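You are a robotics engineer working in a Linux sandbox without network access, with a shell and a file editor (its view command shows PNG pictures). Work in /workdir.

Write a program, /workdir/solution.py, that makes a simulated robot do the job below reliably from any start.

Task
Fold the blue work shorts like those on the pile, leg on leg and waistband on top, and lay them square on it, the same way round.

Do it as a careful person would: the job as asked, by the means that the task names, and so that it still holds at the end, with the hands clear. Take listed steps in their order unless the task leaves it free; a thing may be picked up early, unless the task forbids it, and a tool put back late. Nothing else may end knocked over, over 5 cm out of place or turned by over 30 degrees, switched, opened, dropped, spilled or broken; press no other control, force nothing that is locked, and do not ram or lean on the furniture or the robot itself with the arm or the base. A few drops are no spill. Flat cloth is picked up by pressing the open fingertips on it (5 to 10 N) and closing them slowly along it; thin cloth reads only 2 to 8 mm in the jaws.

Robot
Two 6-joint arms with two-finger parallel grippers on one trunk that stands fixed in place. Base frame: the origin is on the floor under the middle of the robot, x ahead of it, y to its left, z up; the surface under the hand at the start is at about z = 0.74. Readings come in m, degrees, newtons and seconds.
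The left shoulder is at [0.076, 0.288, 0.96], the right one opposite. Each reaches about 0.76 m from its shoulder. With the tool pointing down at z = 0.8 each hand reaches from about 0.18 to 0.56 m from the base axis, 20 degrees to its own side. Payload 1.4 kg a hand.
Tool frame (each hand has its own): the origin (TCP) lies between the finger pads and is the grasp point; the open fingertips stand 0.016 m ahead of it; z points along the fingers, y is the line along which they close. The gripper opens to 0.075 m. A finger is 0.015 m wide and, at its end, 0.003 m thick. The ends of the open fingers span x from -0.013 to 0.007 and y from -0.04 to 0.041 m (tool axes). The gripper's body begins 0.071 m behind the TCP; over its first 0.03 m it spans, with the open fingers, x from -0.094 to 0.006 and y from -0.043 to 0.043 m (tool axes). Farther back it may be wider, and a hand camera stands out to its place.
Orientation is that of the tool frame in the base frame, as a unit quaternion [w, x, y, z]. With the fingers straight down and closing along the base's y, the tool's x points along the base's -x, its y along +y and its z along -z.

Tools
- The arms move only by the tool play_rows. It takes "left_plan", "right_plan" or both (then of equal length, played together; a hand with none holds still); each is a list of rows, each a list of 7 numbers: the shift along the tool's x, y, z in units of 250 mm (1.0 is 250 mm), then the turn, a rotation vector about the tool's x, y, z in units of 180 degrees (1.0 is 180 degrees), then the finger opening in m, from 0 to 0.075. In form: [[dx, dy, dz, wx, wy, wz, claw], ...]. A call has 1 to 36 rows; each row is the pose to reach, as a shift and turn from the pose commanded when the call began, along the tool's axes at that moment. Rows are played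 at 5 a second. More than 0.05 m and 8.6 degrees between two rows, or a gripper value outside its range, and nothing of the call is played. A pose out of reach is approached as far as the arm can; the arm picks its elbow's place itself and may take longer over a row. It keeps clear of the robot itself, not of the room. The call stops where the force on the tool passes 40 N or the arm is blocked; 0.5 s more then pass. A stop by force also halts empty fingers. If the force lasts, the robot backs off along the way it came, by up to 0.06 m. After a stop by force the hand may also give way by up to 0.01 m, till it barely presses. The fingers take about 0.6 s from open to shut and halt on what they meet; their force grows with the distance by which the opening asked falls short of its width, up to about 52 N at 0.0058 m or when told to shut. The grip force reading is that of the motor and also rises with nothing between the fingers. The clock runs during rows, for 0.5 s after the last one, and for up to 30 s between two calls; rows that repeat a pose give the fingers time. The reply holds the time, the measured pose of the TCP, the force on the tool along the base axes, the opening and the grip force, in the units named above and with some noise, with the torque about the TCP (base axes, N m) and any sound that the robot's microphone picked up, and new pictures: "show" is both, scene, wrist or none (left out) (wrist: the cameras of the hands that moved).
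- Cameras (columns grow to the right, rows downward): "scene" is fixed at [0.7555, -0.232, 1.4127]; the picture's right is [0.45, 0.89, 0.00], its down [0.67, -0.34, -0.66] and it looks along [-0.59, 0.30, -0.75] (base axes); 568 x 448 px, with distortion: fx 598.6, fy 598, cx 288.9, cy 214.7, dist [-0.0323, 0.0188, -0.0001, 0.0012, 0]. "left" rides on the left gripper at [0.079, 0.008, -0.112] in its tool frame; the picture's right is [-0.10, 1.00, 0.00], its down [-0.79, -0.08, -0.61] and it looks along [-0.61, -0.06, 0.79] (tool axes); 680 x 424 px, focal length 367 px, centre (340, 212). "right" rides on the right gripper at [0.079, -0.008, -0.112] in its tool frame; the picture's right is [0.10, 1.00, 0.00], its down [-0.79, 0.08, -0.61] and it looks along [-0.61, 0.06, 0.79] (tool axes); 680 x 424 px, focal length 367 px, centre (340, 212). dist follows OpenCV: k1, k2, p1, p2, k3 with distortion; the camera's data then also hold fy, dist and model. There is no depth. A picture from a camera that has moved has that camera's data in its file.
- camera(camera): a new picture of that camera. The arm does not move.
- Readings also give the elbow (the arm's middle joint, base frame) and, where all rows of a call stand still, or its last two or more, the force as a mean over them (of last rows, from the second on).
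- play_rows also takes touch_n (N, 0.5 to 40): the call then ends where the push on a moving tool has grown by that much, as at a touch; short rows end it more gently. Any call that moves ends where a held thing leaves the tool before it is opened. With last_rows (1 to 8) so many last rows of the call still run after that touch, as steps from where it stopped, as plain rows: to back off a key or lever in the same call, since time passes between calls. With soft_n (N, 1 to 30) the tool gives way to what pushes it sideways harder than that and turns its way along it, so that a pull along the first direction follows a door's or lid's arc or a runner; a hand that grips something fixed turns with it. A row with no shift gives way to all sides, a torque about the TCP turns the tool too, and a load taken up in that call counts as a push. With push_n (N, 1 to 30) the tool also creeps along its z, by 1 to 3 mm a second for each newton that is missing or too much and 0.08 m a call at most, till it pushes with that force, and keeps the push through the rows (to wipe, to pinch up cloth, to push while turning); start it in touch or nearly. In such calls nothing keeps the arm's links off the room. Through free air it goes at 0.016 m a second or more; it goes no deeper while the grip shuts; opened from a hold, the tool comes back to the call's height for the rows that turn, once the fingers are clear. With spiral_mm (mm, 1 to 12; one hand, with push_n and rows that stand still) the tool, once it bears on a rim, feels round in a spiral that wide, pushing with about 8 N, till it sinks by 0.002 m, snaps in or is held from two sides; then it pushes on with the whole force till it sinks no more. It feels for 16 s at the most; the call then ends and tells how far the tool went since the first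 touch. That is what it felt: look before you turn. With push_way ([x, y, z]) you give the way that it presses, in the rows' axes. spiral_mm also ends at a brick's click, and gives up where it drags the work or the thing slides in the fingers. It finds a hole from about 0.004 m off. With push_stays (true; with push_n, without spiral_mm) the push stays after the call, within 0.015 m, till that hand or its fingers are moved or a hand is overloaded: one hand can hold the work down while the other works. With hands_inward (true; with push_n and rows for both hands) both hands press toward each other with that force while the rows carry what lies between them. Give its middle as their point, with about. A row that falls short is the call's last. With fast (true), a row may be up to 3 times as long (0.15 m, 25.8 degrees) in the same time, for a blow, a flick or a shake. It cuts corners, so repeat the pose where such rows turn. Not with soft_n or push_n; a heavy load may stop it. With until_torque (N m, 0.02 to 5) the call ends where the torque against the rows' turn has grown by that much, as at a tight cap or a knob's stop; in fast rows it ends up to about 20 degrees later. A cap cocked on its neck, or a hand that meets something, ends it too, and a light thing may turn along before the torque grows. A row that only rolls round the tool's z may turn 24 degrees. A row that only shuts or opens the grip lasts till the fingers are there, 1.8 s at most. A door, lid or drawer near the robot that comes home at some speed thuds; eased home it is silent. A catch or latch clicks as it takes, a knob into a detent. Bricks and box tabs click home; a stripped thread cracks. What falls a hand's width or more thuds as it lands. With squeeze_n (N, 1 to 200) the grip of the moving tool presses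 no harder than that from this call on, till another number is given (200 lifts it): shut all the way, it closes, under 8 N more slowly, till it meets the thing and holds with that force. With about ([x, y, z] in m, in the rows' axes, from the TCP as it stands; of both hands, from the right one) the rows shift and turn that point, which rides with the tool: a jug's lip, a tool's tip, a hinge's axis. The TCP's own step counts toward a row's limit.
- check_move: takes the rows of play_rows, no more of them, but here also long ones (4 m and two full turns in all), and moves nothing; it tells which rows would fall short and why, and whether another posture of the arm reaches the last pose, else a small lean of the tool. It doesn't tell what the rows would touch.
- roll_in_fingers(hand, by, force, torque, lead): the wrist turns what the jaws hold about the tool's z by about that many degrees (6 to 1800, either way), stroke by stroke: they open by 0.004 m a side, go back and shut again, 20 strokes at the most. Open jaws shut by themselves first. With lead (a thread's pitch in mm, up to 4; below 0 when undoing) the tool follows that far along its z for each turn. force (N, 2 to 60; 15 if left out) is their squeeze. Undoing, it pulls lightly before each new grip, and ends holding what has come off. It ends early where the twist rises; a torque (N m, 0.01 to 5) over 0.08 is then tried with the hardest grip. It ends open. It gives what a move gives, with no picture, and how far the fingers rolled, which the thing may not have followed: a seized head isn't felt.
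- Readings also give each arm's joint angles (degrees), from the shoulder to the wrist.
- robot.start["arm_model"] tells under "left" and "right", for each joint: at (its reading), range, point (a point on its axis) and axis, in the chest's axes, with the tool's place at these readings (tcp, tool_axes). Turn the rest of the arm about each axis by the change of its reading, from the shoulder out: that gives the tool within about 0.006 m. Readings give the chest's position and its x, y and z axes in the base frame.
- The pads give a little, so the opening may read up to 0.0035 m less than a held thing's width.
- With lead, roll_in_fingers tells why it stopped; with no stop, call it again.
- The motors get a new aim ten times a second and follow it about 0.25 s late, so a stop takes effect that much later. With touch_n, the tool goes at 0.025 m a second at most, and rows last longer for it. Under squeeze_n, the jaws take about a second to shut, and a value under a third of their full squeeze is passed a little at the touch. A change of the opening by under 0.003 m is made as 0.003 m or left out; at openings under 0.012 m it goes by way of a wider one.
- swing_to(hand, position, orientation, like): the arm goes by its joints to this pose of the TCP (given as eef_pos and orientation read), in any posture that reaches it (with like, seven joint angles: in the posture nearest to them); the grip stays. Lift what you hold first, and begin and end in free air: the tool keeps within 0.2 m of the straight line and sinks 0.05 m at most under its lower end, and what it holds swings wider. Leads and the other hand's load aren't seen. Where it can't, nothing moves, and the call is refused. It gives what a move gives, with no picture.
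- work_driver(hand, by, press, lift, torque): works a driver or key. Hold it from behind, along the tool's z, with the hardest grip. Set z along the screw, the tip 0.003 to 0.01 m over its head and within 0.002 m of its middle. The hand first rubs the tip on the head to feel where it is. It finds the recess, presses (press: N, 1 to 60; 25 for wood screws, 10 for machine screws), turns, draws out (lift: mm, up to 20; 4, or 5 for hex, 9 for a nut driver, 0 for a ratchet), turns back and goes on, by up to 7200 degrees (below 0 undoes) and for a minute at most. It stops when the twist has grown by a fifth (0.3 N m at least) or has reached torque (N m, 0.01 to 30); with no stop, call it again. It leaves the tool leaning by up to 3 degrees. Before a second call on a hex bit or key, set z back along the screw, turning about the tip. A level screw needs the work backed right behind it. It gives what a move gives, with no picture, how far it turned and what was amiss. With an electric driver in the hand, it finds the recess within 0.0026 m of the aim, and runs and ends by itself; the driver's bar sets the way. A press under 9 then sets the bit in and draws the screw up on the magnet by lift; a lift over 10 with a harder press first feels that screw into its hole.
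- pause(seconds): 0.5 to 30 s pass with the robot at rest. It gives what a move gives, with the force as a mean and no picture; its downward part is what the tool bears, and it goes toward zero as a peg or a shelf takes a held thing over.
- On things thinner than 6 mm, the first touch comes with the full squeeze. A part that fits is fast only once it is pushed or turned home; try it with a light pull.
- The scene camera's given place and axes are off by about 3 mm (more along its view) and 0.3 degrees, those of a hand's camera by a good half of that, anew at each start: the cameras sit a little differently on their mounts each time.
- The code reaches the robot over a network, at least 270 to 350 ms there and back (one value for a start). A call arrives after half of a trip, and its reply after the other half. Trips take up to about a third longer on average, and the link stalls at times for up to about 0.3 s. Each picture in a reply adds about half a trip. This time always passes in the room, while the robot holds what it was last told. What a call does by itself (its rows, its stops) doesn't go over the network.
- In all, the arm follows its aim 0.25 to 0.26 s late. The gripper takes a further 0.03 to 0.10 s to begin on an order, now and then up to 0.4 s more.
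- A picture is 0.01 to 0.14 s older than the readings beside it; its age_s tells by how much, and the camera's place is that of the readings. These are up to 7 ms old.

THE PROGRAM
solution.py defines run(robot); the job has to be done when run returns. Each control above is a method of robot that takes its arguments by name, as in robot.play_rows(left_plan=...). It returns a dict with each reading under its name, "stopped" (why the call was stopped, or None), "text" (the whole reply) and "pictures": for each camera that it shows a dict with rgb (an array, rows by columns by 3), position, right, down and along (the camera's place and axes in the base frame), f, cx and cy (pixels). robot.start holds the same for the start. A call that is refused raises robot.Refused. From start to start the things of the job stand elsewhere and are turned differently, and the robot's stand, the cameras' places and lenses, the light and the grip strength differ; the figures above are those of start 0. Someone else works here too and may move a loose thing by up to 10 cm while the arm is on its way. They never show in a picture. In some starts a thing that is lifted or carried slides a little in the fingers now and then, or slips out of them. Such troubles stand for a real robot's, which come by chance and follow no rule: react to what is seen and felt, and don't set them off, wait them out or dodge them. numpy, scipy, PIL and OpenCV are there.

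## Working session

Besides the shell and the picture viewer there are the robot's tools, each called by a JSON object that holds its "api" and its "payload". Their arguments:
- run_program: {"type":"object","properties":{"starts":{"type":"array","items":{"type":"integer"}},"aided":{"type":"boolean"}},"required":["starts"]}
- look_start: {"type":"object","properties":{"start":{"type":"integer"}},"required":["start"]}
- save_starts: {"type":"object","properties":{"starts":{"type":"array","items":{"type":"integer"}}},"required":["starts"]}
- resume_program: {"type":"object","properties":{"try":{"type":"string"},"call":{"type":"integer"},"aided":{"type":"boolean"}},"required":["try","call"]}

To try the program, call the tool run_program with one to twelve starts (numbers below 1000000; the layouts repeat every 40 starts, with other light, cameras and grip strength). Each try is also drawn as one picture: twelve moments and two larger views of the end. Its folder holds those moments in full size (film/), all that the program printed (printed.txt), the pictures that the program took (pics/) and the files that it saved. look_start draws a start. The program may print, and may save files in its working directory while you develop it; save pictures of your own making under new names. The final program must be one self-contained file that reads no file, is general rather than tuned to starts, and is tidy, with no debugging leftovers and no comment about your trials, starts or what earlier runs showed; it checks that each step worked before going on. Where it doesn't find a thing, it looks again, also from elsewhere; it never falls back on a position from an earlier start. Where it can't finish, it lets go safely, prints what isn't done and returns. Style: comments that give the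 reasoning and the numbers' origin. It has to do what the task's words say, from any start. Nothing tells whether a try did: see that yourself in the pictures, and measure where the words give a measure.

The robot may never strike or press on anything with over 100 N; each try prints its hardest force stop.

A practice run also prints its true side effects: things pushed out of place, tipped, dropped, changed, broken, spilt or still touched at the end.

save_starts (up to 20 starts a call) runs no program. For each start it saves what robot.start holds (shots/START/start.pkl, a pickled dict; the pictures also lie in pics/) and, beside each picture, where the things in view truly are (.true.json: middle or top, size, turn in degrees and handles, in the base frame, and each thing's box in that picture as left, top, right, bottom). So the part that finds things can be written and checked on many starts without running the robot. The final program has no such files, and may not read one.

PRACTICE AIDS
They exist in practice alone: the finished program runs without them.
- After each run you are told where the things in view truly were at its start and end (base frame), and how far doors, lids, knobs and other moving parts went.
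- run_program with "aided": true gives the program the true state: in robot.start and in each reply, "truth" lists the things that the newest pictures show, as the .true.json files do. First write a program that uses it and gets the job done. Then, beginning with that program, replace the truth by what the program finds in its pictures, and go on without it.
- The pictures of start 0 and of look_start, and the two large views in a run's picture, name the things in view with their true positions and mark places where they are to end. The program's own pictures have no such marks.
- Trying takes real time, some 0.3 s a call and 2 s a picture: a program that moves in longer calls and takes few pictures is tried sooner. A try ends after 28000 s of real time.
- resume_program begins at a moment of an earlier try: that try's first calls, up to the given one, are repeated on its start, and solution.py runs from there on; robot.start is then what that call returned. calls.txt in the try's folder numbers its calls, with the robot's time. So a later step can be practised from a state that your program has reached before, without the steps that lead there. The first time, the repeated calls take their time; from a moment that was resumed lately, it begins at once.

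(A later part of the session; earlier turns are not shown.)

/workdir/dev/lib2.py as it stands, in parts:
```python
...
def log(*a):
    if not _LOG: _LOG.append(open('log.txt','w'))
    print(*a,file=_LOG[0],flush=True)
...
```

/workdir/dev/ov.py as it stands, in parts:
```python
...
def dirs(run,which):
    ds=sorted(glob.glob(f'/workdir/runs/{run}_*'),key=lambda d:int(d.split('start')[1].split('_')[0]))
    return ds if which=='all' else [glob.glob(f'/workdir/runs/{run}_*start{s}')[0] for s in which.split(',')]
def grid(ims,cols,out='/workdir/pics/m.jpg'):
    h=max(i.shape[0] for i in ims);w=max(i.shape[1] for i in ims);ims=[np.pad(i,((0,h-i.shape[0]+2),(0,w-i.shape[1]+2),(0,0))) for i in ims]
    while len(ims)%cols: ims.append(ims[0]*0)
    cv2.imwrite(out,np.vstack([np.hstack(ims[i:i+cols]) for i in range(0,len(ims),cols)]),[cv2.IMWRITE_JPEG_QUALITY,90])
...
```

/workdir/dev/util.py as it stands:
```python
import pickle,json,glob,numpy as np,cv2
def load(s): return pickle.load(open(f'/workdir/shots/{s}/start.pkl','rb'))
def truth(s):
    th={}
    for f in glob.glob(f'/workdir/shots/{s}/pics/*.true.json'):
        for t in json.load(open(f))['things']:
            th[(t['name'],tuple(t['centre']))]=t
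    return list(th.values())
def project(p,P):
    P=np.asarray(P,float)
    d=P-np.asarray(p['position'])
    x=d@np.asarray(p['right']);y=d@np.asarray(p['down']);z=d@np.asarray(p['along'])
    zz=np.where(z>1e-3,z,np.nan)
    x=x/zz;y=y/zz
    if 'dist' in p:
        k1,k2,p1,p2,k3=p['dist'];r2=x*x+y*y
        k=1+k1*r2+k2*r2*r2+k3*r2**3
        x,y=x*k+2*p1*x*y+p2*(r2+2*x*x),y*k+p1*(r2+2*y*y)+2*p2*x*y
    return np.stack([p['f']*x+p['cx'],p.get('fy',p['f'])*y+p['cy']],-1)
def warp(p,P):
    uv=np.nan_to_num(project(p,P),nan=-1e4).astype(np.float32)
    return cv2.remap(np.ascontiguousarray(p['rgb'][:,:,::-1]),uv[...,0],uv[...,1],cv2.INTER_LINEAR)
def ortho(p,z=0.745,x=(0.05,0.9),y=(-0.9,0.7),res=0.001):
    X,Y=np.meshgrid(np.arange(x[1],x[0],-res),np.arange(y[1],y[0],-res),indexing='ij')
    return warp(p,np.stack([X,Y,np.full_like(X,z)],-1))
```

{"api": "run_program", "payload": {"starts": [0,3,5,6,7,11,13,2], "aided": true}}

```text
start 0: the program ran to its end; ended at 115 s after 39 calls; force stops 0; side effects: none; picture: runs/012_start0/film.png
truly, at the start (base frame, m): blue work shorts middle [0.476, -0.05, 0.743], its own corners (two of the hem, then the upper outer ends) [[0.735, -0.35, 0.746], [0.691, 0.283, 0.746], [0.221, 0.131, 0.747], [0.249, -0.261, 0.751]], the middle of its top edge [0.235, -0.067, 0.742], 100% lying open; folded blue shorts middle [0.446, -0.565, 0.764], turned -101.0 degrees; folded blue shorts middle [0.431, -0.554, 0.748], turned -104.0 degrees
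truly, at the end (base frame, m): blue work shorts middle [0.453, -0.448, 0.773], its own corners (two of the hem, then the upper outer ends) [[0.499, -0.658, 0.774], [0.49, -0.673, 0.785], [0.603, -0.433, 0.741], [0.614, -0.424, 0.774]], the middle of its top edge [0.558, -0.263, 0.761], 31% lying open; folded blue shorts middle [0.446, -0.565, 0.764], turned -101.0 degrees; folded blue shorts middle [0.431, -0.554, 0.748], turned -104.0 degrees

start 3: the program ran to its end; ended at 134 s after 43 calls; force stops 0; side effects: none; picture: runs/012_start3/film.png
truly, at the start (base frame, m): blue work shorts middle [0.426, -0.1, 0.743], its own corners (two of the hem, then the upper outer ends) [[0.685, -0.4, 0.746], [0.641, 0.233, 0.746], [0.171, 0.081, 0.747], [0.199, -0.311, 0.751]], the middle of its top edge [0.185, -0.117, 0.742], 100% lying open; folded blue shorts middle [0.398, -0.614, 0.764], turned -81.0 degrees; folded blue shorts middle [0.381, -0.613, 0.748], turned -84.0 degrees
truly, at the end (base frame, m): blue work shorts middle [0.414, -0.575, 0.782], its own corners (two of the hem, then the upper outer ends) [[0.533, -0.703, 0.762], [0.507, -0.727, 0.787], [0.573, -0.592, 0.76], [0.554, -0.625, 0.778]], the middle of its top edge [0.546, -0.445, 0.792], 30% lying open; folded blue shorts middle [0.398, -0.614, 0.764], turned -81.0 degrees; folded blue shorts middle [0.381, -0.613, 0.748], turned -84.0 degrees

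start 5: the program ran to its end; ended at 134 s after 43 calls; force stops 0; side effects: none; picture: runs/012_start5/film.png
truly, at the start (base frame, m): blue work shorts middle [0.426, -0.05, 0.743], its own corners (two of the hem, then the upper outer ends) [[0.685, -0.35, 0.746], [0.641, 0.283, 0.746], [0.171, 0.131, 0.747], [0.199, -0.261, 0.751]], the middle of its top edge [0.185, -0.067, 0.742], 100% lying open; folded blue shorts middle [0.382, -0.572, 0.764], turned -75.0 degrees; folded blue shorts middle [0.363, -0.568, 0.748], turned -77.0 degrees
truly, at the end (base frame, m): blue work shorts middle [0.361, -0.516, 0.781], its own corners (two of the hem, then the upper outer ends) [[0.502, -0.613, 0.774], [0.498, -0.625, 0.794], [0.522, -0.502, 0.774], [0.512, -0.513, 0.798]], the middle of its top edge [0.448, -0.349, 0.769], 29% lying open; folded blue shorts middle [0.382, -0.572, 0.764], turned -75.0 degrees; folded blue shorts middle [0.363, -0.568, 0.748], turned -77.0 degrees

start 6: the program ran to its end; ended at 104 s after 32 calls; force stops 0; side effects: work shorts is still touched; picture: runs/012_start6/film.png
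truly, at the start (base frame, m): blue work shorts middle [0.426, 0.0, 0.743], its own corners (two of the hem, then the upper outer ends) [[0.685, -0.3, 0.746], [0.641, 0.333, 0.746], [0.171, 0.181, 0.747], [0.199, -0.211, 0.751]], the middle of its top edge [0.185, -0.017, 0.742], 100% lying open; folded blue shorts middle [0.388, -0.521, 0.764], turned -95.0 degrees; folded blue shorts middle [0.369, -0.514, 0.748], turned -98.0 degrees
truly, at the end (base frame, m): blue work shorts middle [0.461, 0.059, 0.754], its own corners (two of the hem, then the upper outer ends) [[0.513, -0.113, 0.742], [0.503, -0.095, 0.781], [0.633, 0.008, 0.767], [0.517, 0.018, 0.773]], the middle of its top edge [0.507, 0.048, 0.77], 25% lying open

start 7: the program ran to its end; ended at 104 s after 32 calls; force stops 0; side effects: work shorts is still touched; picture: runs/012_start7/film.png
truly, at the start (base frame, m): blue work shorts middle [0.426, 0.0, 0.743], its own corners (two of the hem, then the upper outer ends) [[0.685, -0.3, 0.746], [0.641, 0.333, 0.746], [0.171, 0.181, 0.747], [0.199, -0.211, 0.751]], the middle of its top edge [0.185, -0.017, 0.742], 100% lying open; folded blue shorts middle [0.412, -0.501, 0.764], turned -89.0 degrees; folded blue shorts middle [0.392, -0.504, 0.748], turned -91.0 degrees
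truly, at the end (base frame, m): blue work shorts middle [0.525, 0.059, 0.75], its own corners (two of the hem, then the upper outer ends) [[0.592, -0.112, 0.743], [0.579, -0.088, 0.763], [0.683, 0.008, 0.749], [0.645, 0.015, 0.78]], the middle of its top edge [0.676, 0.181, 0.766], 28% lying open

start 11: the program ran to its end; ended at 127 s after 43 calls; force stops 0; side effects: none; picture: runs/012_start11/film.png
truly, at the start (base frame, m): blue work shorts middle [0.426, 0.05, 0.743], its own corners (two of the hem, then the upper outer ends) [[0.685, -0.25, 0.746], [0.641, 0.383, 0.746], [0.171, 0.231, 0.747], [0.199, -0.161, 0.751]], the middle of its top edge [0.185, 0.033, 0.742], 100% lying open; folded blue shorts middle [0.333, -0.494, 0.764], turned -89.0 degrees; folded blue shorts middle [0.313, -0.497, 0.748], turned -92.0 degrees
truly, at the end (base frame, m): blue work shorts middle [0.325, -0.43, 0.781], its own corners (two of the hem, then the upper outer ends) [[0.458, -0.546, 0.774], [0.443, -0.571, 0.785], [0.471, -0.457, 0.776], [0.456, -0.478, 0.797]], the middle of its top edge [0.441, -0.298, 0.777], 28% lying open; folded blue shorts middle [0.332, -0.494, 0.764], turned -89.0 degrees; folded blue shorts middle [0.313, -0.497, 0.748], turned -92.0 degrees

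start 13: the program ran to its end; ended at 138 s after 43 calls; force stops 0; side effects: none; picture: runs/012_start13/film.png
truly, at the start (base frame, m): blue work shorts middle [0.426, 0.0, 0.743], its own corners (two of the hem, then the upper outer ends) [[0.685, -0.3, 0.746], [0.641, 0.333, 0.746], [0.171, 0.181, 0.747], [0.199, -0.211, 0.751]], the middle of its top edge [0.185, -0.017, 0.742], 100% lying open; folded blue shorts middle [0.4, -0.506, 0.764], turned -89.0 degrees; folded blue shorts middle [0.38, -0.509, 0.748], turned -92.0 degrees
truly, at the end (base frame, m): blue work shorts middle [0.409, -0.478, 0.782], its own corners (two of the hem, then the upper outer ends) [[0.5, -0.608, 0.778], [0.483, -0.638, 0.784], [0.561, -0.54, 0.768], [0.54, -0.558, 0.785]], the middle of its top edge [0.567, -0.379, 0.795], 30% lying open; folded blue shorts middle [0.4, -0.506, 0.764], turned -89.0 degrees; folded blue shorts middle [0.38, -0.509, 0.748], turned -92.0 degrees

start 2: the program ran to its end; ended at 124 s after 39 calls; force stops 0; side effects: none; picture: runs/012_start2/film.png
truly, at the start (base frame, m): blue work shorts middle [0.426, 0.0, 0.743], its own corners (two of the hem, then the upper outer ends) [[0.685, -0.3, 0.746], [0.641, 0.333, 0.746], [0.171, 0.181, 0.747], [0.199, -0.211, 0.751]], the middle of its top edge [0.185, -0.017, 0.742], 100% lying open; folded blue shorts middle [0.376, -0.523, 0.764], turned -94.0 degrees; folded blue shorts middle [0.356, -0.518, 0.748], turned -97.0 degrees
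truly, at the end (base frame, m): blue work shorts middle [0.365, -0.418, 0.775], its own corners (two of the hem, then the upper outer ends) [[0.374, -0.521, 0.773], [0.448, -0.615, 0.787], [0.511, -0.369, 0.742], [0.519, -0.371, 0.79]], the middle of its top edge [0.437, -0.224, 0.765], 31% lying open; folded blue shorts middle [0.376, -0.523, 0.764], turned -94.0 degrees; folded blue shorts middle [0.356, -0.518, 0.748], turned -97.0 degrees
```

```bash
cd /workdir/dev; cat > lg.sh <<'E'
#!/bin/bash
# lg.sh RUN regex
for d in $(ls -d /workdir/runs/$1_* | sort -t t -k3 -n); do echo "== ${d##*start} gaps$(grep '\] lift' $d/log.txt | grep -o ' g[0-9.]*' | tr -d '\n')"; grep -E "$2|STOP|stopped|NO REACH" $d/log.txt | sed 's/ mid .*//; s/out of reach, approached as far as the arm can//; s/the commanded pose is now the[ a-z]*//' | cut -c1-150; done
E
chmod +x lg.sh; ./lg.sh 012 "^S (H|packet|end)|^packet|uh-ub"; python3 ov.py 012 all 8 0.25,0.72,-0.2,0.25,0.0022,0.76 packet; cp ../pics/m.jpg ../pics/a.jpg; python3 ov.py 012 0,2,3,5,11,13 6 0.14,0.68,-0.8,-0.2,0.0022,0.78 end; python3 - <<'E'
import cv2
from ov import grid
grid([cv2.imread('/workdir/pics/a.jpg'),cv2.imread('/workdir/pics/m.jpg')],1)
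E
```

```text
== 0 gaps g6.8 g3.4 g7.8 g8.4
S H HR(460 -327 2) HL(453 -283 28) WL(1 -193 32) WR(-14 -190 8) N(-2 -3 15) top 0.773
uh-ub 0.31259427871316403
S packet HR(265 -290 2) HL(257 -274 37) WL(344 -179 5) WR(334 -171 28) N(346 4 20) top 0.779
packet [ 0.306 -0.105] -1.0231606504160187 [0.276 0.294] corner 0.009319603463951217
S end HR(70 -81 34) HL(64 -98 45) WL(129 160 1) WR(138 170 34) N(52 318 21) top 0.806
== 2 gaps g4.9 g5.5 g10.4 g6.4
S H HR(456 -325 4) HL(440 -307 34) WL(1 -189 32) WR(-12 -195 8) N(-11 -6 14) top 0.78
uh-ub 0.31504416875309854
S packet HR(400 -302 3) HL(382 -285 33) WL(464 -189 5) WR(441 -188 39) N(465 -14 29) top 0.786
packet [ 0.426 -0.108] -1.184912400002716 [0.274 0.295] corner 0.004075558171917187
NO REACH [ 0.307 -0.678  0.97 ]
STOP  ['right hand : row 14 (row 14: joint 6 at its end (1 is at the shoulder); short by 0.007 m and 8.0 degrees)']
S end HR(-2 2 33) HL(78 -87 47) WL(124 163 2) WR(132 162 50) N(40 303 25) top 0.809
== 3 gaps g7.1 g4.4 g7.8 g11.1
S H HR(437 -340 3) HL(416 -323 35) WL(-4 -176 32) WR(-19 -189 9) N(-8 2 10) top 0.784
uh-ub 0.3252987910821171
S packet HR(366 -297 3) HL(342 -295 27) WL(439 -185 9) WR(424 -189 37) N(442 -11 25) top 0.784
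packet [ 0.386 -0.115] -3.85910366967542 [0.279 0.29 ] corner 0.0038964143259923615
packet [ 0.469 -0.397] 9.0 [0.283 0.301] corner 0.008649842693030261
NO REACH [ 0.366 -0.781  0.97 ]
STOP  ['right hand : row 18 (row 18: joint 6 at its end (1 is at the shoulder); short by 0.003 m and 6.0 degrees)']
S end HR(119 -109 22) HL(90 -129 47) WL(176 -6 20) WR(152 -35 38) N(173 144 52) top 0.805
== 5 gaps g7.0 g3.5 g7.8 g6.6
S H HR(464 -315 2) HL(455 -258 23) WL(3 -181 33) WR(-12 -188 8) N(-2 3 11) top 0.773
uh-ub 0.3198503586906149
S packet HR(274 -290 2) HL(264 -247 38) WL(350 -171 5) WR(338 -171 33) N(350 4 24) top 0.779
packet [ 0.307 -0.098] -2.1097318958122013 [0.274 0.295] corner 0.007022047416497133
packet [ 0.429 -0.341] 16.0 [0.284 0.299] corner 0.005489411245447969
NO REACH [ 0.367 -0.741  0.97 ]
STOP  ['right hand : row 14 (row 14: joint 6 at its end (1 is at the shoulder); short by 0.007 m and 10.0 degrees)']
S end HR(105 -71 34) HL(98 -81 54) WL(153 31 34) WR(141 23 58) N(121 198 29) top 0.806
== 6 gaps g8.0 g4.0 g6.3 g7.1
S H HR(474 -336 2) HL(463 -295 43) WL(23 -186 31) WR(0 -193 8) N(19 -3 13) top 0.783
uh-ub 0.3265073279494618
S packet HR(282 -287 2) HL(269 -268 42) WL(397 -167 28) WR(282 -154 34) N(276 -124 30) top 0.801
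packet [ 0.335 -0.043] 1.0971168782347647 [0.3   0.225] corner 0.0002747098348909996
STOP  ["right hand : row 1 (row 1: the arm can't take that pose from this posture; short by 0.008 m and 0.0 degrees)"]
stopped lift
== 7 gaps g6.1 g3.7 g9.0 g9.1
S H HR(453 -325 3) HL(438 -298 23) WL(4 -198 29) WR(-11 -195 8) N(-11 -10 17) top 0.774
uh-ub 0.3164288774065247
S packet HR(352 -297 3) HL(338 -272 23) WL(453 -184 9) WR(420 -168 41) N(453 -7 30) top 0.785
packet [ 0.408 -0.108] 0.12086750940441249 [0.285 0.3  ] corner 0.045360633067359594
STOP  ["right hand : row 3 (row 3: the arm can't take that pose from this posture; short by 0.009 m and 0.0 degrees)"]
stopped lift
== 11 gaps g6.3 g4.2 g9.3 g6.9
S H HR(470 -335 3) HL(451 -303 35) WL(8 -189 31) WR(-4 -196 8) N(6 -5 13) top 0.775
uh-ub 0.32524962264210344
S packet HR(279 -291 3) HL(259 -266 36) WL(321 -180 6) WR(288 -168 55) N(220 -129 43) top 0.795
packet [ 0.287 -0.106] -3.223620789269546 [0.265 0.288] corner 0.006751332633867677
packet [ 0.43  -0.298] 3.0 [0.262 0.298] corner 0.010230999707900437
NO REACH [ 0.278 -0.655  0.97 ]
STOP  ['right hand : row 16 (row 16: joint 6 at its end (1 is at the shoulder); short by 0.003 m and 5.0 degrees)']
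S end HR(124 -54 34) HL(109 -79 45) WL(139 35 36) WR(123 14 57) N(111 194 37) top 0.809
== 13 gaps g7.0 g4.4 g8.0 g10.3
S H HR(465 -330 2) HL(454 -319 34) WL(4 -181 33) WR(-8 -190 8) N(4 1 11) top 0.775
uh-ub 0.30351370953312595
S packet HR(259 -266 2) HL(245 -262 32) WL(335 -174 4) WR(316 -183 25) N(342 -4 29) top 0.781
packet [ 0.284 -0.076] -4.073379842290267 [0.28  0.282] corner 0.0012876060025327261
packet [ 0.494 -0.315] 4.0 [0.277 0.3  ] corner 0.0023019473958016956
NO REACH [ 0.345 -0.667  0.97 ]
STOP  ['right hand : row 20 (row 20: joint 6 at its end (1 is at the shoulder); short by 0.003 m and 4.0 degrees)']
S end HR(98 -104 38) HL(81 -133 44) WL(160 -37 28) WR(139 -54 45) N(169 124 55) top 0.809
```

View /workdir/pics/m.jpg

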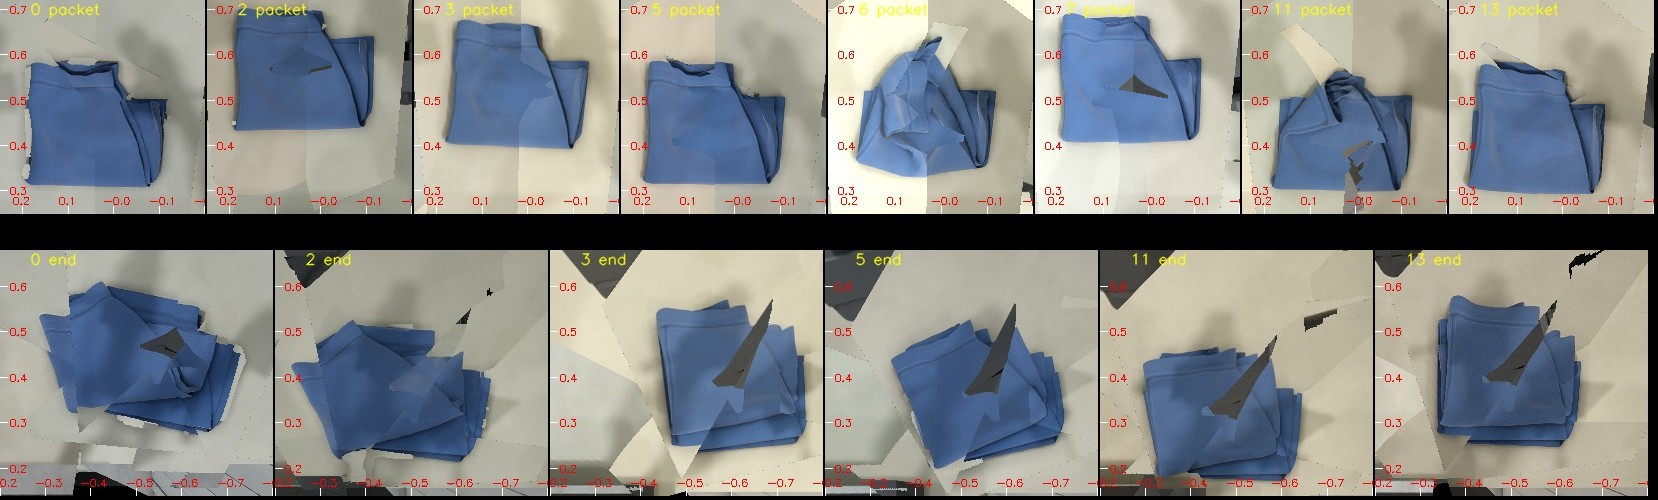

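```bash
cd /workdir/dev; cat > crop.py <<'E'
import sys,glob,pickle,cv2,numpy as np
from util import project
from ov import dirs,grid
def crop(f,P,half=90,out=300):
    p=pickle.load(open(f,'rb'));uv=project(p['true'],np.array(P,float)[None])[0];M=np.array([[-1,0,uv[0]+half],[0,-1,uv[1]+half]])*out/(2*half)
    if f.endswith('_s.pkl'): M=np.array([[1,0,-uv[0]+half],[0,1,-uv[1]+half]])*out/(2*half)
    im=cv2.warpAffine(np.ascontiguousarray(p['rgb'][:,:,::-1]),M,(out,out),flags=cv2.INTER_CUBIC);im=np.clip(255*(im/255.)**0.7,0,255).astype(np.uint8)
    cv2.putText(im,f.split('start')[1].replace('.pkl',''),(4,14),0,0.45,(0,255,255),1,cv2.LINE_AA);return im
def truth(f):
    p=pickle.load(open(f,'rb'));return [t for t in p['read']['truth'] if 'own_corners' in t][0]
E
python3 - <<'E'
from crop import *
ims=[]
for d in dirs('012','0,2,5,6,7,13'):
    f=sorted(glob.glob(d+'/s???_half_r.pkl'))[0];ims.append(crop(f,np.array(truth(f)['own_corners'][1])+[-0.05,0,0],100,270))
for d in dirs('012','0,2,5,6,7,13'):
    f=sorted(glob.glob(d+'/s???_half_r.pkl'))[0];ims.append(crop(f,np.array(truth(f)['own_corners'][2])+[0.03,0.03,0],100,270))
for d in dirs('012','0,2,5,6,11,13'):
    f=sorted(glob.glob(d+'/s???_lift_l.pkl'))[2];p=pickle.load(open(f,'rb'));ims.append(crop(f,np.array(p['read']['left_eef_pos'])+[0,0,-0.03],170,270))
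grid(ims,6)
E
```

```text
(no output)
```

View /workdir/pics/m.jpg

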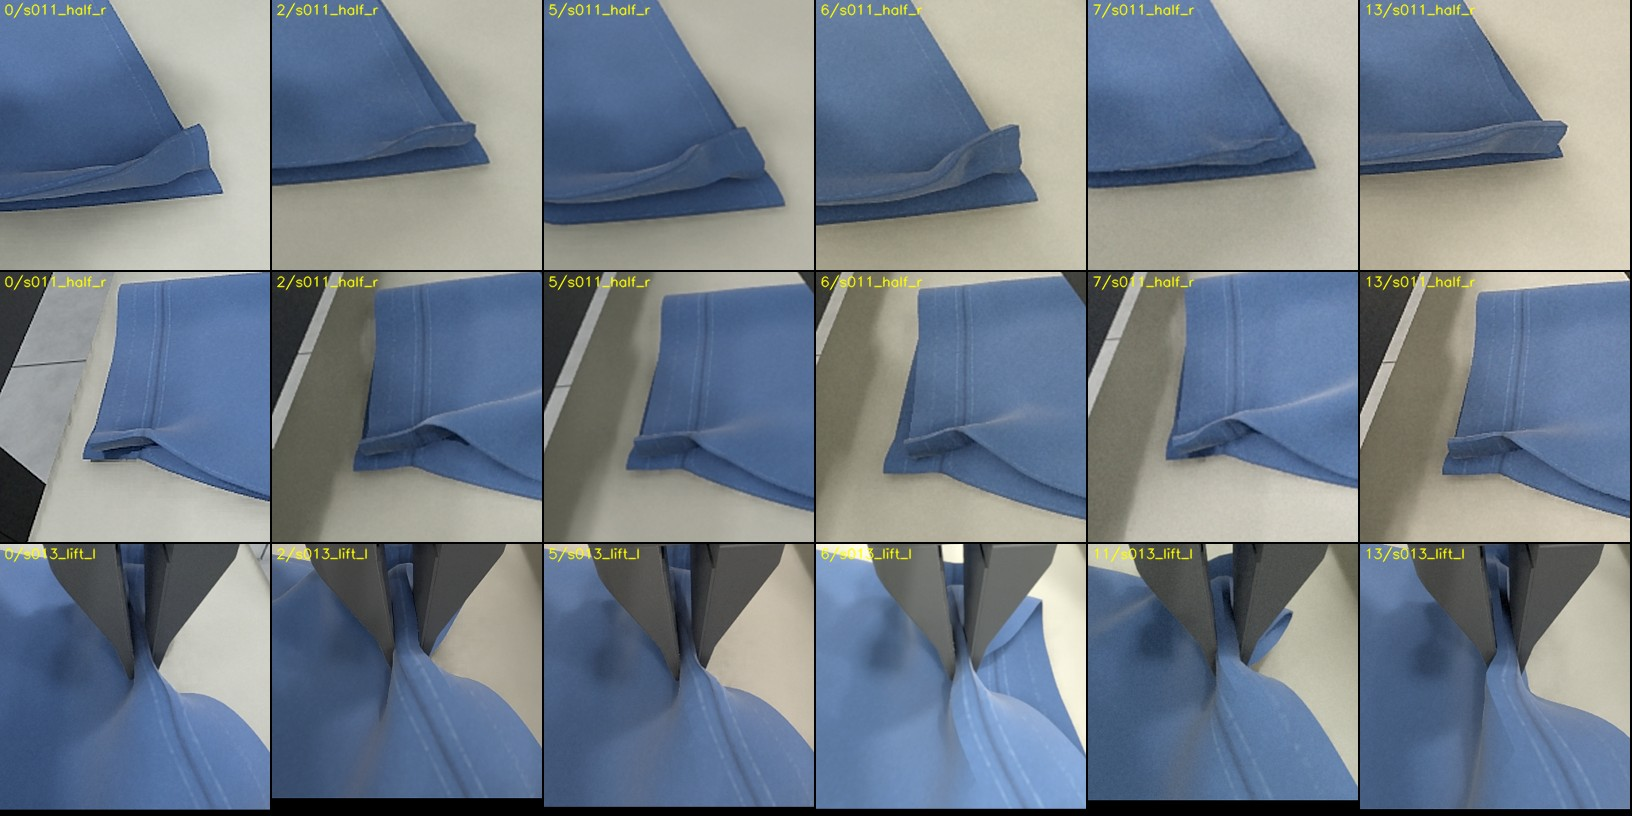

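```bash
cd /workdir/dev; ls -la; cat mk.sh lg.sh; cat lib2.py
```

```text
total 1464
drwxr-xr-x 2 agent agent    4096 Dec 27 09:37 .
drwxr-xr-x 8 agent agent    4096 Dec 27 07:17 ..
-rw-r--r-- 1 agent agent    1531 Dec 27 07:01 a1.py
-rw-r--r-- 1 agent agent    1114 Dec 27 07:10 a2.py
-rw-r--r-- 1 agent agent    1837 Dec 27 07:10 a3.py
-rw-r--r-- 1 agent agent    3047 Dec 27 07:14 a4.py
-rw-r--r-- 1 agent agent    4969 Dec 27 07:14 a5.py
-rw-r--r-- 1 agent agent    1761 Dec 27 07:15 a6.py
-rw-r--r-- 1 agent agent    2643 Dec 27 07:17 consts.txt
-rw-r--r-- 1 agent agent     727 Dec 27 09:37 crop.py
-rw-r--r-- 1 agent agent    1260 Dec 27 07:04 e1.py
-rw-r--r-- 1 agent agent    1059 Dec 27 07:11 e2.py
-rw-r--r-- 1 agent agent    3402 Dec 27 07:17 e3.py
-rw-r--r-- 1 agent agent    5334 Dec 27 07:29 e4.py
-rw-r--r-- 1 agent agent    5336 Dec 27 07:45 e5.py
-rw-r--r-- 1 agent agent    6275 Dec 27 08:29 e6.py
-rw-r--r-- 1 agent agent    3102 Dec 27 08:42 e7.py
-rw-r--r-- 1 agent agent    1175 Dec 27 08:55 e8.py
-rw-r--r-- 1 agent agent    1248 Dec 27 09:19 e9.py
-rw-r--r-- 1 agent agent    7425 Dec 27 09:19 h1.py
-rw-r--r-- 1 agent agent    4856 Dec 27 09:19 h2.py
-rw-r--r-- 1 agent agent     675 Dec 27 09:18 hv.py
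-rw-r--r-- 1 agent agent    2354 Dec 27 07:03 kin.py
-rwxr-xr-x 1 agent agent     362 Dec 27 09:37 lg.sh
-rw-r--r-- 1 agent agent    3999 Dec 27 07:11 lib0.py
-rw-r--r-- 1 agent agent   11376 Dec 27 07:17 lib1.py
-rw-r--r-- 1 agent agent   12828 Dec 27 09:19 lib2.py
-rwxr-xr-x 1 agent agent     132 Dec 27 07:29 mk.sh
-rw-r--r-- 1 agent agent    1307 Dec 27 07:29 mont.py
-rw-r--r-- 1 agent agent   36560 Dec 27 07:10 outline.npy
-rw-r--r-- 1 agent agent   54776 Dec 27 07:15 outline2.npy
-rw-r--r-- 1 agent agent    2462 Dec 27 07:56 ov.py
-rw-r--r-- 1 agent agent    1209 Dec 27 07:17 pattern.txt
-rw-r--r-- 1 agent agent     694 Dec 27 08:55 piles.txt
-rw-r--r-- 1 agent agent    1159 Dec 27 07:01 util.py
-rw-r--r-- 1 agent agent 1220328 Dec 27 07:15 views.pkl
-rw-r--r-- 1 agent agent    1943 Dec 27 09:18 vis.py
#!/bin/bash
cd /workdir/dev; cat lib2.py pattern.txt consts.txt "$@" > ../solution.py; python3 -m py_compile ../solution.py && date
#!/bin/bash
# lg.sh RUN regex
for d in $(ls -d /workdir/runs/$1_* | sort -t t -k3 -n); do echo "== ${d##*start} gaps$(grep '\] lift' $d/log.txt | grep -o ' g[0-9.]*' | tr -d '\n')"; grep -E "$2|STOP|stopped|NO REACH" $d/log.txt | sed 's/ mid .*//; s/out of reach, approached as far as the arm can//; s/the commanded pose is now the[ a-z]*//' | cut -c1-150; done
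import time, pickle
import numpy as np
import cv2
from scipy.spatial.transform import Rotation as Rot
from scipy.spatial import cKDTree
from scipy.ndimage import map_coordinates
HANDS=('left','right')
DOWN=np.diag([-1.,1,-1])
TZ=0.74
np.set_printoptions(precision=3,suppress=True,linewidth=200)
_LOG=[]
def log(*a):
    if not _LOG: _LOG.append(open('log.txt','w'))
    print(*a,file=_LOG[0],flush=True)
def A(*x): return np.array(x,float)
def rv(v): return cv2.Rodrigues(np.asarray(v,float))[0]
def rlog(R): return Rot.from_matrix(R).as_rotvec()
def Rz(a): return rv([0,0,np.radians(a)])
def lean(tilt,toward):
    a=np.radians(toward);return rv(np.radians(tilt)*A(np.sin(a),-np.cos(a),0))
def ori(yaw,tilt=0,toward=None): return lean(tilt,yaw if toward is None else toward)@Rz(yaw)@DOWN
def qmat(q): return Rot.from_quat([q[1],q[2],q[3],q[0]]).as_matrix()
class Arm:
    IDX=[0,1,3,4,5,6]
    def __init__(s,m,chest):
        i=s.IDX
        s.at=np.radians(m['at'])[i];s.rng=np.radians(m['range'])[i]
        s.pt=np.array(m['point'])[i]+chest;s.ax=np.array(m['axis'])[i];s.ax/=np.linalg.norm(s.ax,axis=1)[:,None]
        s.tcp=np.array(m['tcp'])+chest;s.R=Rot.from_matrix(np.array(m['tool_axes']).T).as_matrix()
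        s.x=np.zeros(12);s.H=None
        s.lo=s.rng[:,0]+np.radians(3);s.hi=s.rng[:,1]-np.radians(3);s.lo[2]=np.radians(35)
    def fk(s,q):
        R=np.eye(3);t=np.zeros(3);pts=[];axs=[]
        for i in range(6):
            pts.append(R@s.pt[i]+t);axs.append(R@s.ax[i])
            Ri=rv(s.ax[i]*(q[i]-s.at[i]));t=t+R@(s.pt[i]-Ri@s.pt[i]);R=R@Ri
        p=R@s.tcp+t;axs=np.array(axs)
        return p,R@s.R,np.vstack([axs.T,np.cross(axs,p-np.array(pts)).T])
    def ik(s,p,R,q=None):
        if q is None:
            d=p-s.pt[0];q=np.radians([0,25,90,55,90,0]);q[0]=np.arctan2(d[1],d[0])*s.ax[0][2]
        for _ in range(40):
            pp,RR,J=s.fk(q);e=np.r_[0.3*cv2.Rodrigues(R@RR.T)[0][:,0],p-pp]
            if np.linalg.norm(e)<3e-4: return q,True
            J[:3]*=0.3;dq=J.T@np.linalg.solve(J@J.T+1e-4*np.eye(6),e)
            n=np.clip(q+dq*min(1,0.5/np.abs(dq).max()),s.lo,s.hi)
            if np.abs(n-q).max()<1e-4: break
            q=n
        return q,False
    def err(s,q): return s.fk(q)[2]@s.x[:6]
    def reach(s,p,R,toward=None,most=90):
        d=p-s.pt[0];toward=np.degrees(np.arctan2(d[1],d[0])) if toward is None else toward
        for t in np.arange(0,most+1,3):
            Q=lean(t,toward)@R
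            if s.ik(p-Q@TIP,Q)[1]: return Q
        log('NO REACH',p);return lean(most,toward)@R
class Stop(Exception): pass
TIP=A(-0.003,0,0.016)
STIFF=A(80,80,80,11,11,11)
ZERO=np.zeros(3)
SIDE=dict(left=1,right=-1)
def low(R,o=0): return 0.01*abs(R[2,0])+o/2*abs(R[2,1])
def on(p,R,o,dz): return A(p[0],p[1],TZ+dz+low(R,o))
def shorts(b): return [t for t in b.last['truth'] if 'own_corners' in t][0]
class Bot:
    """goal[h]=(fingertip point, R, opening, force on the cloth), all true; cmd[h] is the robot's own commanded TCP pose"""
    def __init__(s,robot):
        s.r=robot;s.last=robot.start;s.t0=time.time();s.n=0;s.tag='start'
        s.arm={h:Arm(MODEL[h] if 'arm_model' not in s.last else s.last['arm_model'][h],A(0,0,0.96)) for h in HANDS}
        s.cmd={};s.goal={}
        for h in HANDS: s.sync(h,0.0 if s.last[h+'_grasp_force']>20 else min(float(s.last[h+'_finger_gap']),0.075))
    def sync(s,h,o=None):
        s.cmd[h]=s.read(h);s.goal[h]=(*s.true(h),s.goal[h][2] if o is None else o,ZERO)
    def read(s,h): return np.array(s.last[h+'_eef_pos']),qmat(s.last[h+'_orientation'])
    def q(s,h): return np.radians(s.last[h+'_joint angles'])[Arm.IDX]
    def true(s,h):
        p,R=s.read(h);e=s.arm[h].err(s.q(h));R=rv(e[:3])@R;return p+e[3:]+R@TIP,R
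    def gap(s,h): return s.last[h+'_finger_gap']
    def rep(s,tag,hands=HANDS):
        L=s.last;o=f"[{L['clock']:.1f}|{time.time()-s.t0:.0f}] {tag}"
        for h in hands:
            p,R=s.true(h);g=s.goal[h]
            o+=f" |{h[0]} {(p*1000).round().astype(int)} e{((p-g[0])*1000).round().astype(int)} r{np.degrees(np.linalg.norm(rlog(R@g[1].T))):.0f} F{np.round(L[h+'_wrist_force']).astype(int)} g{s.gap(h)*1000:.1f} q{np.degrees(s.q(h)).round().astype(int)}"
        log(' '.join(o.split()))
        for t in L.get('truth',[]):
            if 'own_corners' in t and t['lies_open']<1:
                f=lambda c:' '.join(f'{v*1000:.0f}' for v in c);c=t['own_corners']
                log(f"     T HR({f(c[0])}) HL({f(c[1])}) WL({f(c[2])}) WR({f(c[3])}) N({f(t['neck'])}) top {t['top_z']} open {t['lies_open']}")
    def rows(s,h,poses):
        p0,R0=s.cmd[h]
        return [list(map(float,np.r_[R0.T@(p-p0)/0.25,rlog(R0.T@R)/np.pi,c])) for p,R,c in poses]
    def toread(s,h,goals):
        q=s.q(h);out=[];arm=s.arm[h]
        for p,R,c,F in goals:
            p=p-R@TIP;q,_=arm.ik(p,R,q);J=arm.fk(q)[2]
            e=J@(J.T@np.r_[np.cross(R@TIP,F),F]/STIFF-arm.x[:6]);out.append((p+e[3:],rv(e[:3])@R,c))
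        return out
    def play(s,paths,**kw):
        cmd={h:s.toread(h,v) for h,v in paths.items()}
        n=len(next(iter(paths.values())));show=kw.pop('show',None)
        for i in range(0,n,36):
            part={h:v[i:i+36] for h,v in cmd.items()}
            if show and i+36>=n: kw['show']=show
            s.last=s.r.play_rows(**{h+'_plan':s.rows(h,v) for h,v in part.items()},**kw);s.keep(s.last)
            for h,v in part.items(): s.cmd[h]=v[-1][:2];s.goal[h]=paths[h][i+len(v)-1]
            short=[l for l in s.last['text'].split('\n') if 'out of reach' in l]
            if s.last['stopped'] or short:
                log('STOP',(s.last['stopped'] or '')[:90],short)
                for h in part: s.sync(h)
                return False
        return True
    def keep(s,r):
        for c,p in r.get('pictures',{}).items():
            p['read']={k:v for k,v in s.last.items() if k not in('pictures','text','arm_model')};p['cam']=c
            p['x']={h:s.arm[h].x.copy() for h in HANDS};p['true']=s.fixed(c,p)
            pickle.dump(p,open(f's{s.n:03d}_{s.tag}_{c[0]}.pkl','wb'));s.n+=1
    def fixed(s,h,pic):
        out={k:v for k,v in pic.items() if k not in('read','x')}
        if h=='scene': return out
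        y=s.lever(h,pic)@s.arm[h].x;Q=rv(y[:3]);p=s.read(h)[0]
        out['position']=p+Q@(pic['position']-p)+y[3:]
        for k in ('right','down','along'): out[k]=Q@pic[k]
        return out
    def path(s,ways,step=0.04,turn=7.5,hold=0):
        out={h:[] for h in ways};cur={h:s.goal[h] for h in ways}
        for k in range(len(next(iter(ways.values())))):
            nxt={}
            for h in ways:
                w=list(ways[h][k])+[None]*4
                nxt[h]=tuple(cur[h][i] if w[i] is None else w[i] for i in range(4))
            n=1
            for h in ways:
                a,b=cur[h],nxt[h];t=np.linalg.norm(rlog(a[1].T@b[1]));f=np.linalg.norm(b[3]-a[3])
                n=max(n,int(np.ceil(max((np.linalg.norm(b[0]-a[0])+0.016*t+0.004*f)/step,(np.degrees(t)+0.8*f)/turn))))
            for h in ways:
                a,b=cur[h],nxt[h];w=rlog(a[1].T@b[1])
                for i in range(1,n+1):
                    t=i/n;out[h].append((a[0]+(b[0]-a[0])*t,a[1]@rv(w*t),a[2]+(b[2]-a[2])*t,a[3]+(b[3]-a[3])*t))
            cur=nxt
        for h in ways: out[h]+=[out[h][-1]]*hold
        return out
    def go(s,tag='go',step=0.04,turn=7.5,hold=0,left=None,right=None,must=False,**kw):
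        ways={h:(w if isinstance(w,list) else [w]) for h,w in (('left',left),('right',right)) if w is not None}
        s.tag=tag;ok=s.play(s.path(ways,step,turn,hold),**kw);s.rep(tag,list(ways))
        if must and not ok: raise Stop(tag)
        return ok
    def snap(s,*cams):
        out=[]
        for c in cams:
            r=s.r.camera(camera=c);s.keep(r);out.append(r['pictures'][c])
        return out
    def lever(s,h,pic):
        p,R=s.read(h);B=np.zeros((6,12));B[:,:6]=s.arm[h].fk(s.q(h))[2]
        B[:3,6:9]=R;B[3:,6:9]=np.cross(R.T,p-pic['position']).T;B[3:,9:]=R
        return B
    def view(s,h,pic): return dict(hand=h,pic=pic,rays=rays(pic,edges(pic['rgb'])[::4]),tcp=s.read(h)[0],B=s.lever(h,pic))
    def free(s,tag='',**ways):
        P=s.path({h:(w if isinstance(w,list) else [w]) for h,w in ways.items()},0.1,30)
        t=s.r.check_move(**{h+'_plan':s.rows(h,s.toread(h,v)) for h,v in P.items()})['text'];log('check',tag,t[:150].replace('\n',' '));return 'short' not in t
    def pinch(s,force=8,n=6,thick=0.003,lift=0.03,**T):
        F=A(0,0,-force);W={}
        for h,(p,R,o,d) in T.items():
            W[h]=[(on(p,R,o,0.025),R,o,ZERO),(on(p,R,o,thick),),(None,None,None,F),()]
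        s.go('press',step=0.02,must=True,**W)
        for _ in range(3):
            k0=min(max(0,1-s.gap(h)/T[h][2]) for h in T);K=[k for k in np.arange(1,n+1)/n if k>k0+0.05 or k==1]
            if s.go('pinch',**{h:[(on(p+d*k,R,o*(1-k),thick),R,o*(1-k),F) for k in K]+[()] for h,(p,R,o,d) in T.items()}): break
        else: raise Stop('pinch')
        s.go('lift',step=0.02,show='wrist',must=True,**{h:[(None,None,None,ZERO),(s.goal[h][0]+A(0,0,lift),)] for h in T})
def edges(rgb):
    im=cv2.GaussianBlur(rgb.astype(np.float32),(0,0),0.8)
    t=(im[...,2]-im[...,0])/(im[...,2]+im[...,0]+8)
    blue=(t>0.13).astype(np.uint8)
    e=np.argwhere((blue>0)&(cv2.erode(blue,np.ones((3,3)))==0)).astype(float)
    if not len(e): return np.zeros((0,2))
    s=cv2.GaussianBlur(blue.astype(np.float32),(0,0),2);gy,gx=np.gradient(s)
    ii=e.astype(int);n=-np.c_[gy[ii[:,0],ii[:,1]],gx[ii[:,0],ii[:,1]]];n/=np.linalg.norm(n,axis=1)[:,None]+1e-9
    k=np.arange(-5,5.1,0.5);S=e[:,None]+k[None,:,None]*n[:,None]
    g=lambda a: map_coordinates(a,[S[...,0],S[...,1]],order=1,mode='nearest')
    T=g(t);Rr=g(im[...,0]);D=g(im[...,0]-0.8*im[...,2])
    ok=(T[:,0]>0.15)&(T[:,-1]<-0.0)&(Rr[:,-1]>80)&(Rr[:,-1]>1.6*Rr[:,0])
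    mid=(D[:,2]+D[:,-3])/2;j=np.argmax(D>mid[:,None],1).clip(1);a=np.arange(len(j))
    f=k[j-1]+0.5*(mid-D[a,j-1])/(D[a,j]-D[a,j-1]+1e-9)
    ok&=np.abs(f)<3
    return (e+f[:,None]*n)[ok][:,::-1]
def rays(p,E):
    xy=np.c_[(E[:,0]-p['cx'])/p['f'],(E[:,1]-p['cy'])/p.get('fy',p['f'])]
    if 'dist' in p and len(E): xy=cv2.undistortPoints(xy[:,None],np.eye(3),np.asarray(p['dist']))[:,0]
    return np.c_[xy,np.ones(len(E))]@np.array([p['right'],p['down'],p['along']])
def densify(P,step=0.001):
    Q=np.vstack([P,P[:1]]);s=np.r_[0,np.cumsum(np.linalg.norm(np.diff(Q[:,:2],axis=0),axis=1))];t=np.arange(0,s[-1],step)
    D=np.stack([np.interp(t,s,Q[:,k]) for k in range(P.shape[1])],1)
    tg=np.roll(D[:,:2],-2,0)-np.roll(D[:,:2],2,0);tg/=np.linalg.norm(tg,axis=1)[:,None]
    return D,np.c_[tg[:,1],-tg[:,0]]
def calibrate(b,V,o,ang):
    D,nrm=densify(PATTERN);tree=cKDTree(D[:,:2]);M=Rz(ang)[:2,:2].T
    sig=np.r_[[0.015,0.015,0.015,0.03,0.025,0.04],[0.003]*3,[0.002]*3]
    for h in HANDS:
        W=[v for v in V if v['hand']==h];n=12+6*len(W);x=np.zeros(n);S=np.r_[sig,np.tile([0.003]*3+[0.0012]*3,len(W))]
        for sc in (0.03,0.02,0.015,0.01,0.006,0.004,0.002,0.0015,0.0012,0.0012):
            H=np.diag(1/S**2);g=x/S**2;med=[]
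            for a,v in enumerate(W):
                B=np.zeros((6,n));B[:,:12]=v['B'];B[:,12+6*a:18+6*a]=np.eye(6);y=B@x
                Q=rv(y[:3]);pos=v['tcp']+Q@(v['pic']['position']-v['tcp'])+y[3:];r=v['rays']@Q.T;z=TZ+0.004
                for _ in range(2):
                    P=pos+r*((z-pos[2])/r[:,2])[:,None];U=(P[:,:2]-o[:2])@M.T;d,i=tree.query(U);z=TZ+D[i,2]
                e=np.sum((U-D[i,:2])*nrm[i],1);N=nrm[i]@M;N=np.c_[N,-np.sum(N*r[:,:2],1)/r[:,2]]
                s=np.linalg.norm(P-pos,axis=1)/367*np.linalg.norm(N,axis=1)+0.0005
                w=1/(1+(d/(sc+s))**2)**2/(s+sc/2)**2/4
                J=np.c_[np.cross(P-v['tcp']-y[3:],N),N]@B;H+=J.T@(J*w[:,None]);g+=J.T@(w*e);med.append((d<0.002).mean())
            x-=np.linalg.solve(H,g)
        b.arm[h].x=x[:12];log('cal',h,np.degrees(x[:9]),x[9:12]*1000,np.array(med))
def frame(truth):
    t=[t for t in truth if 'own_corners' in t][0]
    c=np.array(t['own_corners']);o=(c[2]+c[3])/2;v=c[2]-c[3];v[2]=0;v/=np.linalg.norm(v);u=np.array([v[1],-v[0],0]);o[2]=TZ
    return (lambda a,b,z=0: o+a*u+b*v+A(0,0,z)),np.degrees(np.arctan2(u[1],u[0]))
def survey(b):
    G,ang=frame(b.last['truth']);V=[b.view(h,b.last['pictures'][h]) for h in HANDS];y0=G(0.25,0)[1]
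    for x,y,z,yaw,tilt in [(0.22,0.22,1.0,0,-8),(0.42,0.28,0.97,-75,0),(0.50,0.22,0.88,-10,8)]:
        b.go('survey',left=(A(x,y+y0/2,z-0.016),ori(yaw,tilt),0.075),right=(A(x,-y+y0/2,z-0.016),ori(-yaw,tilt),0.075),hold=1,show='wrist',step=0.047,turn=8.2)
        V+=[b.view(h,b.last['pictures'][h]) for h in HANDS]
    calibrate(b,V,G(0,0),ang)
    for h in HANDS: b.goal[h]=(*b.true(h),*b.goal[h][2:])
    return G,ang
def which(robot):
    p=robot.start['pictures']['scene']['position']
    return min(CAMS,key=lambda k:np.linalg.norm(p-CAMS[k]))
```

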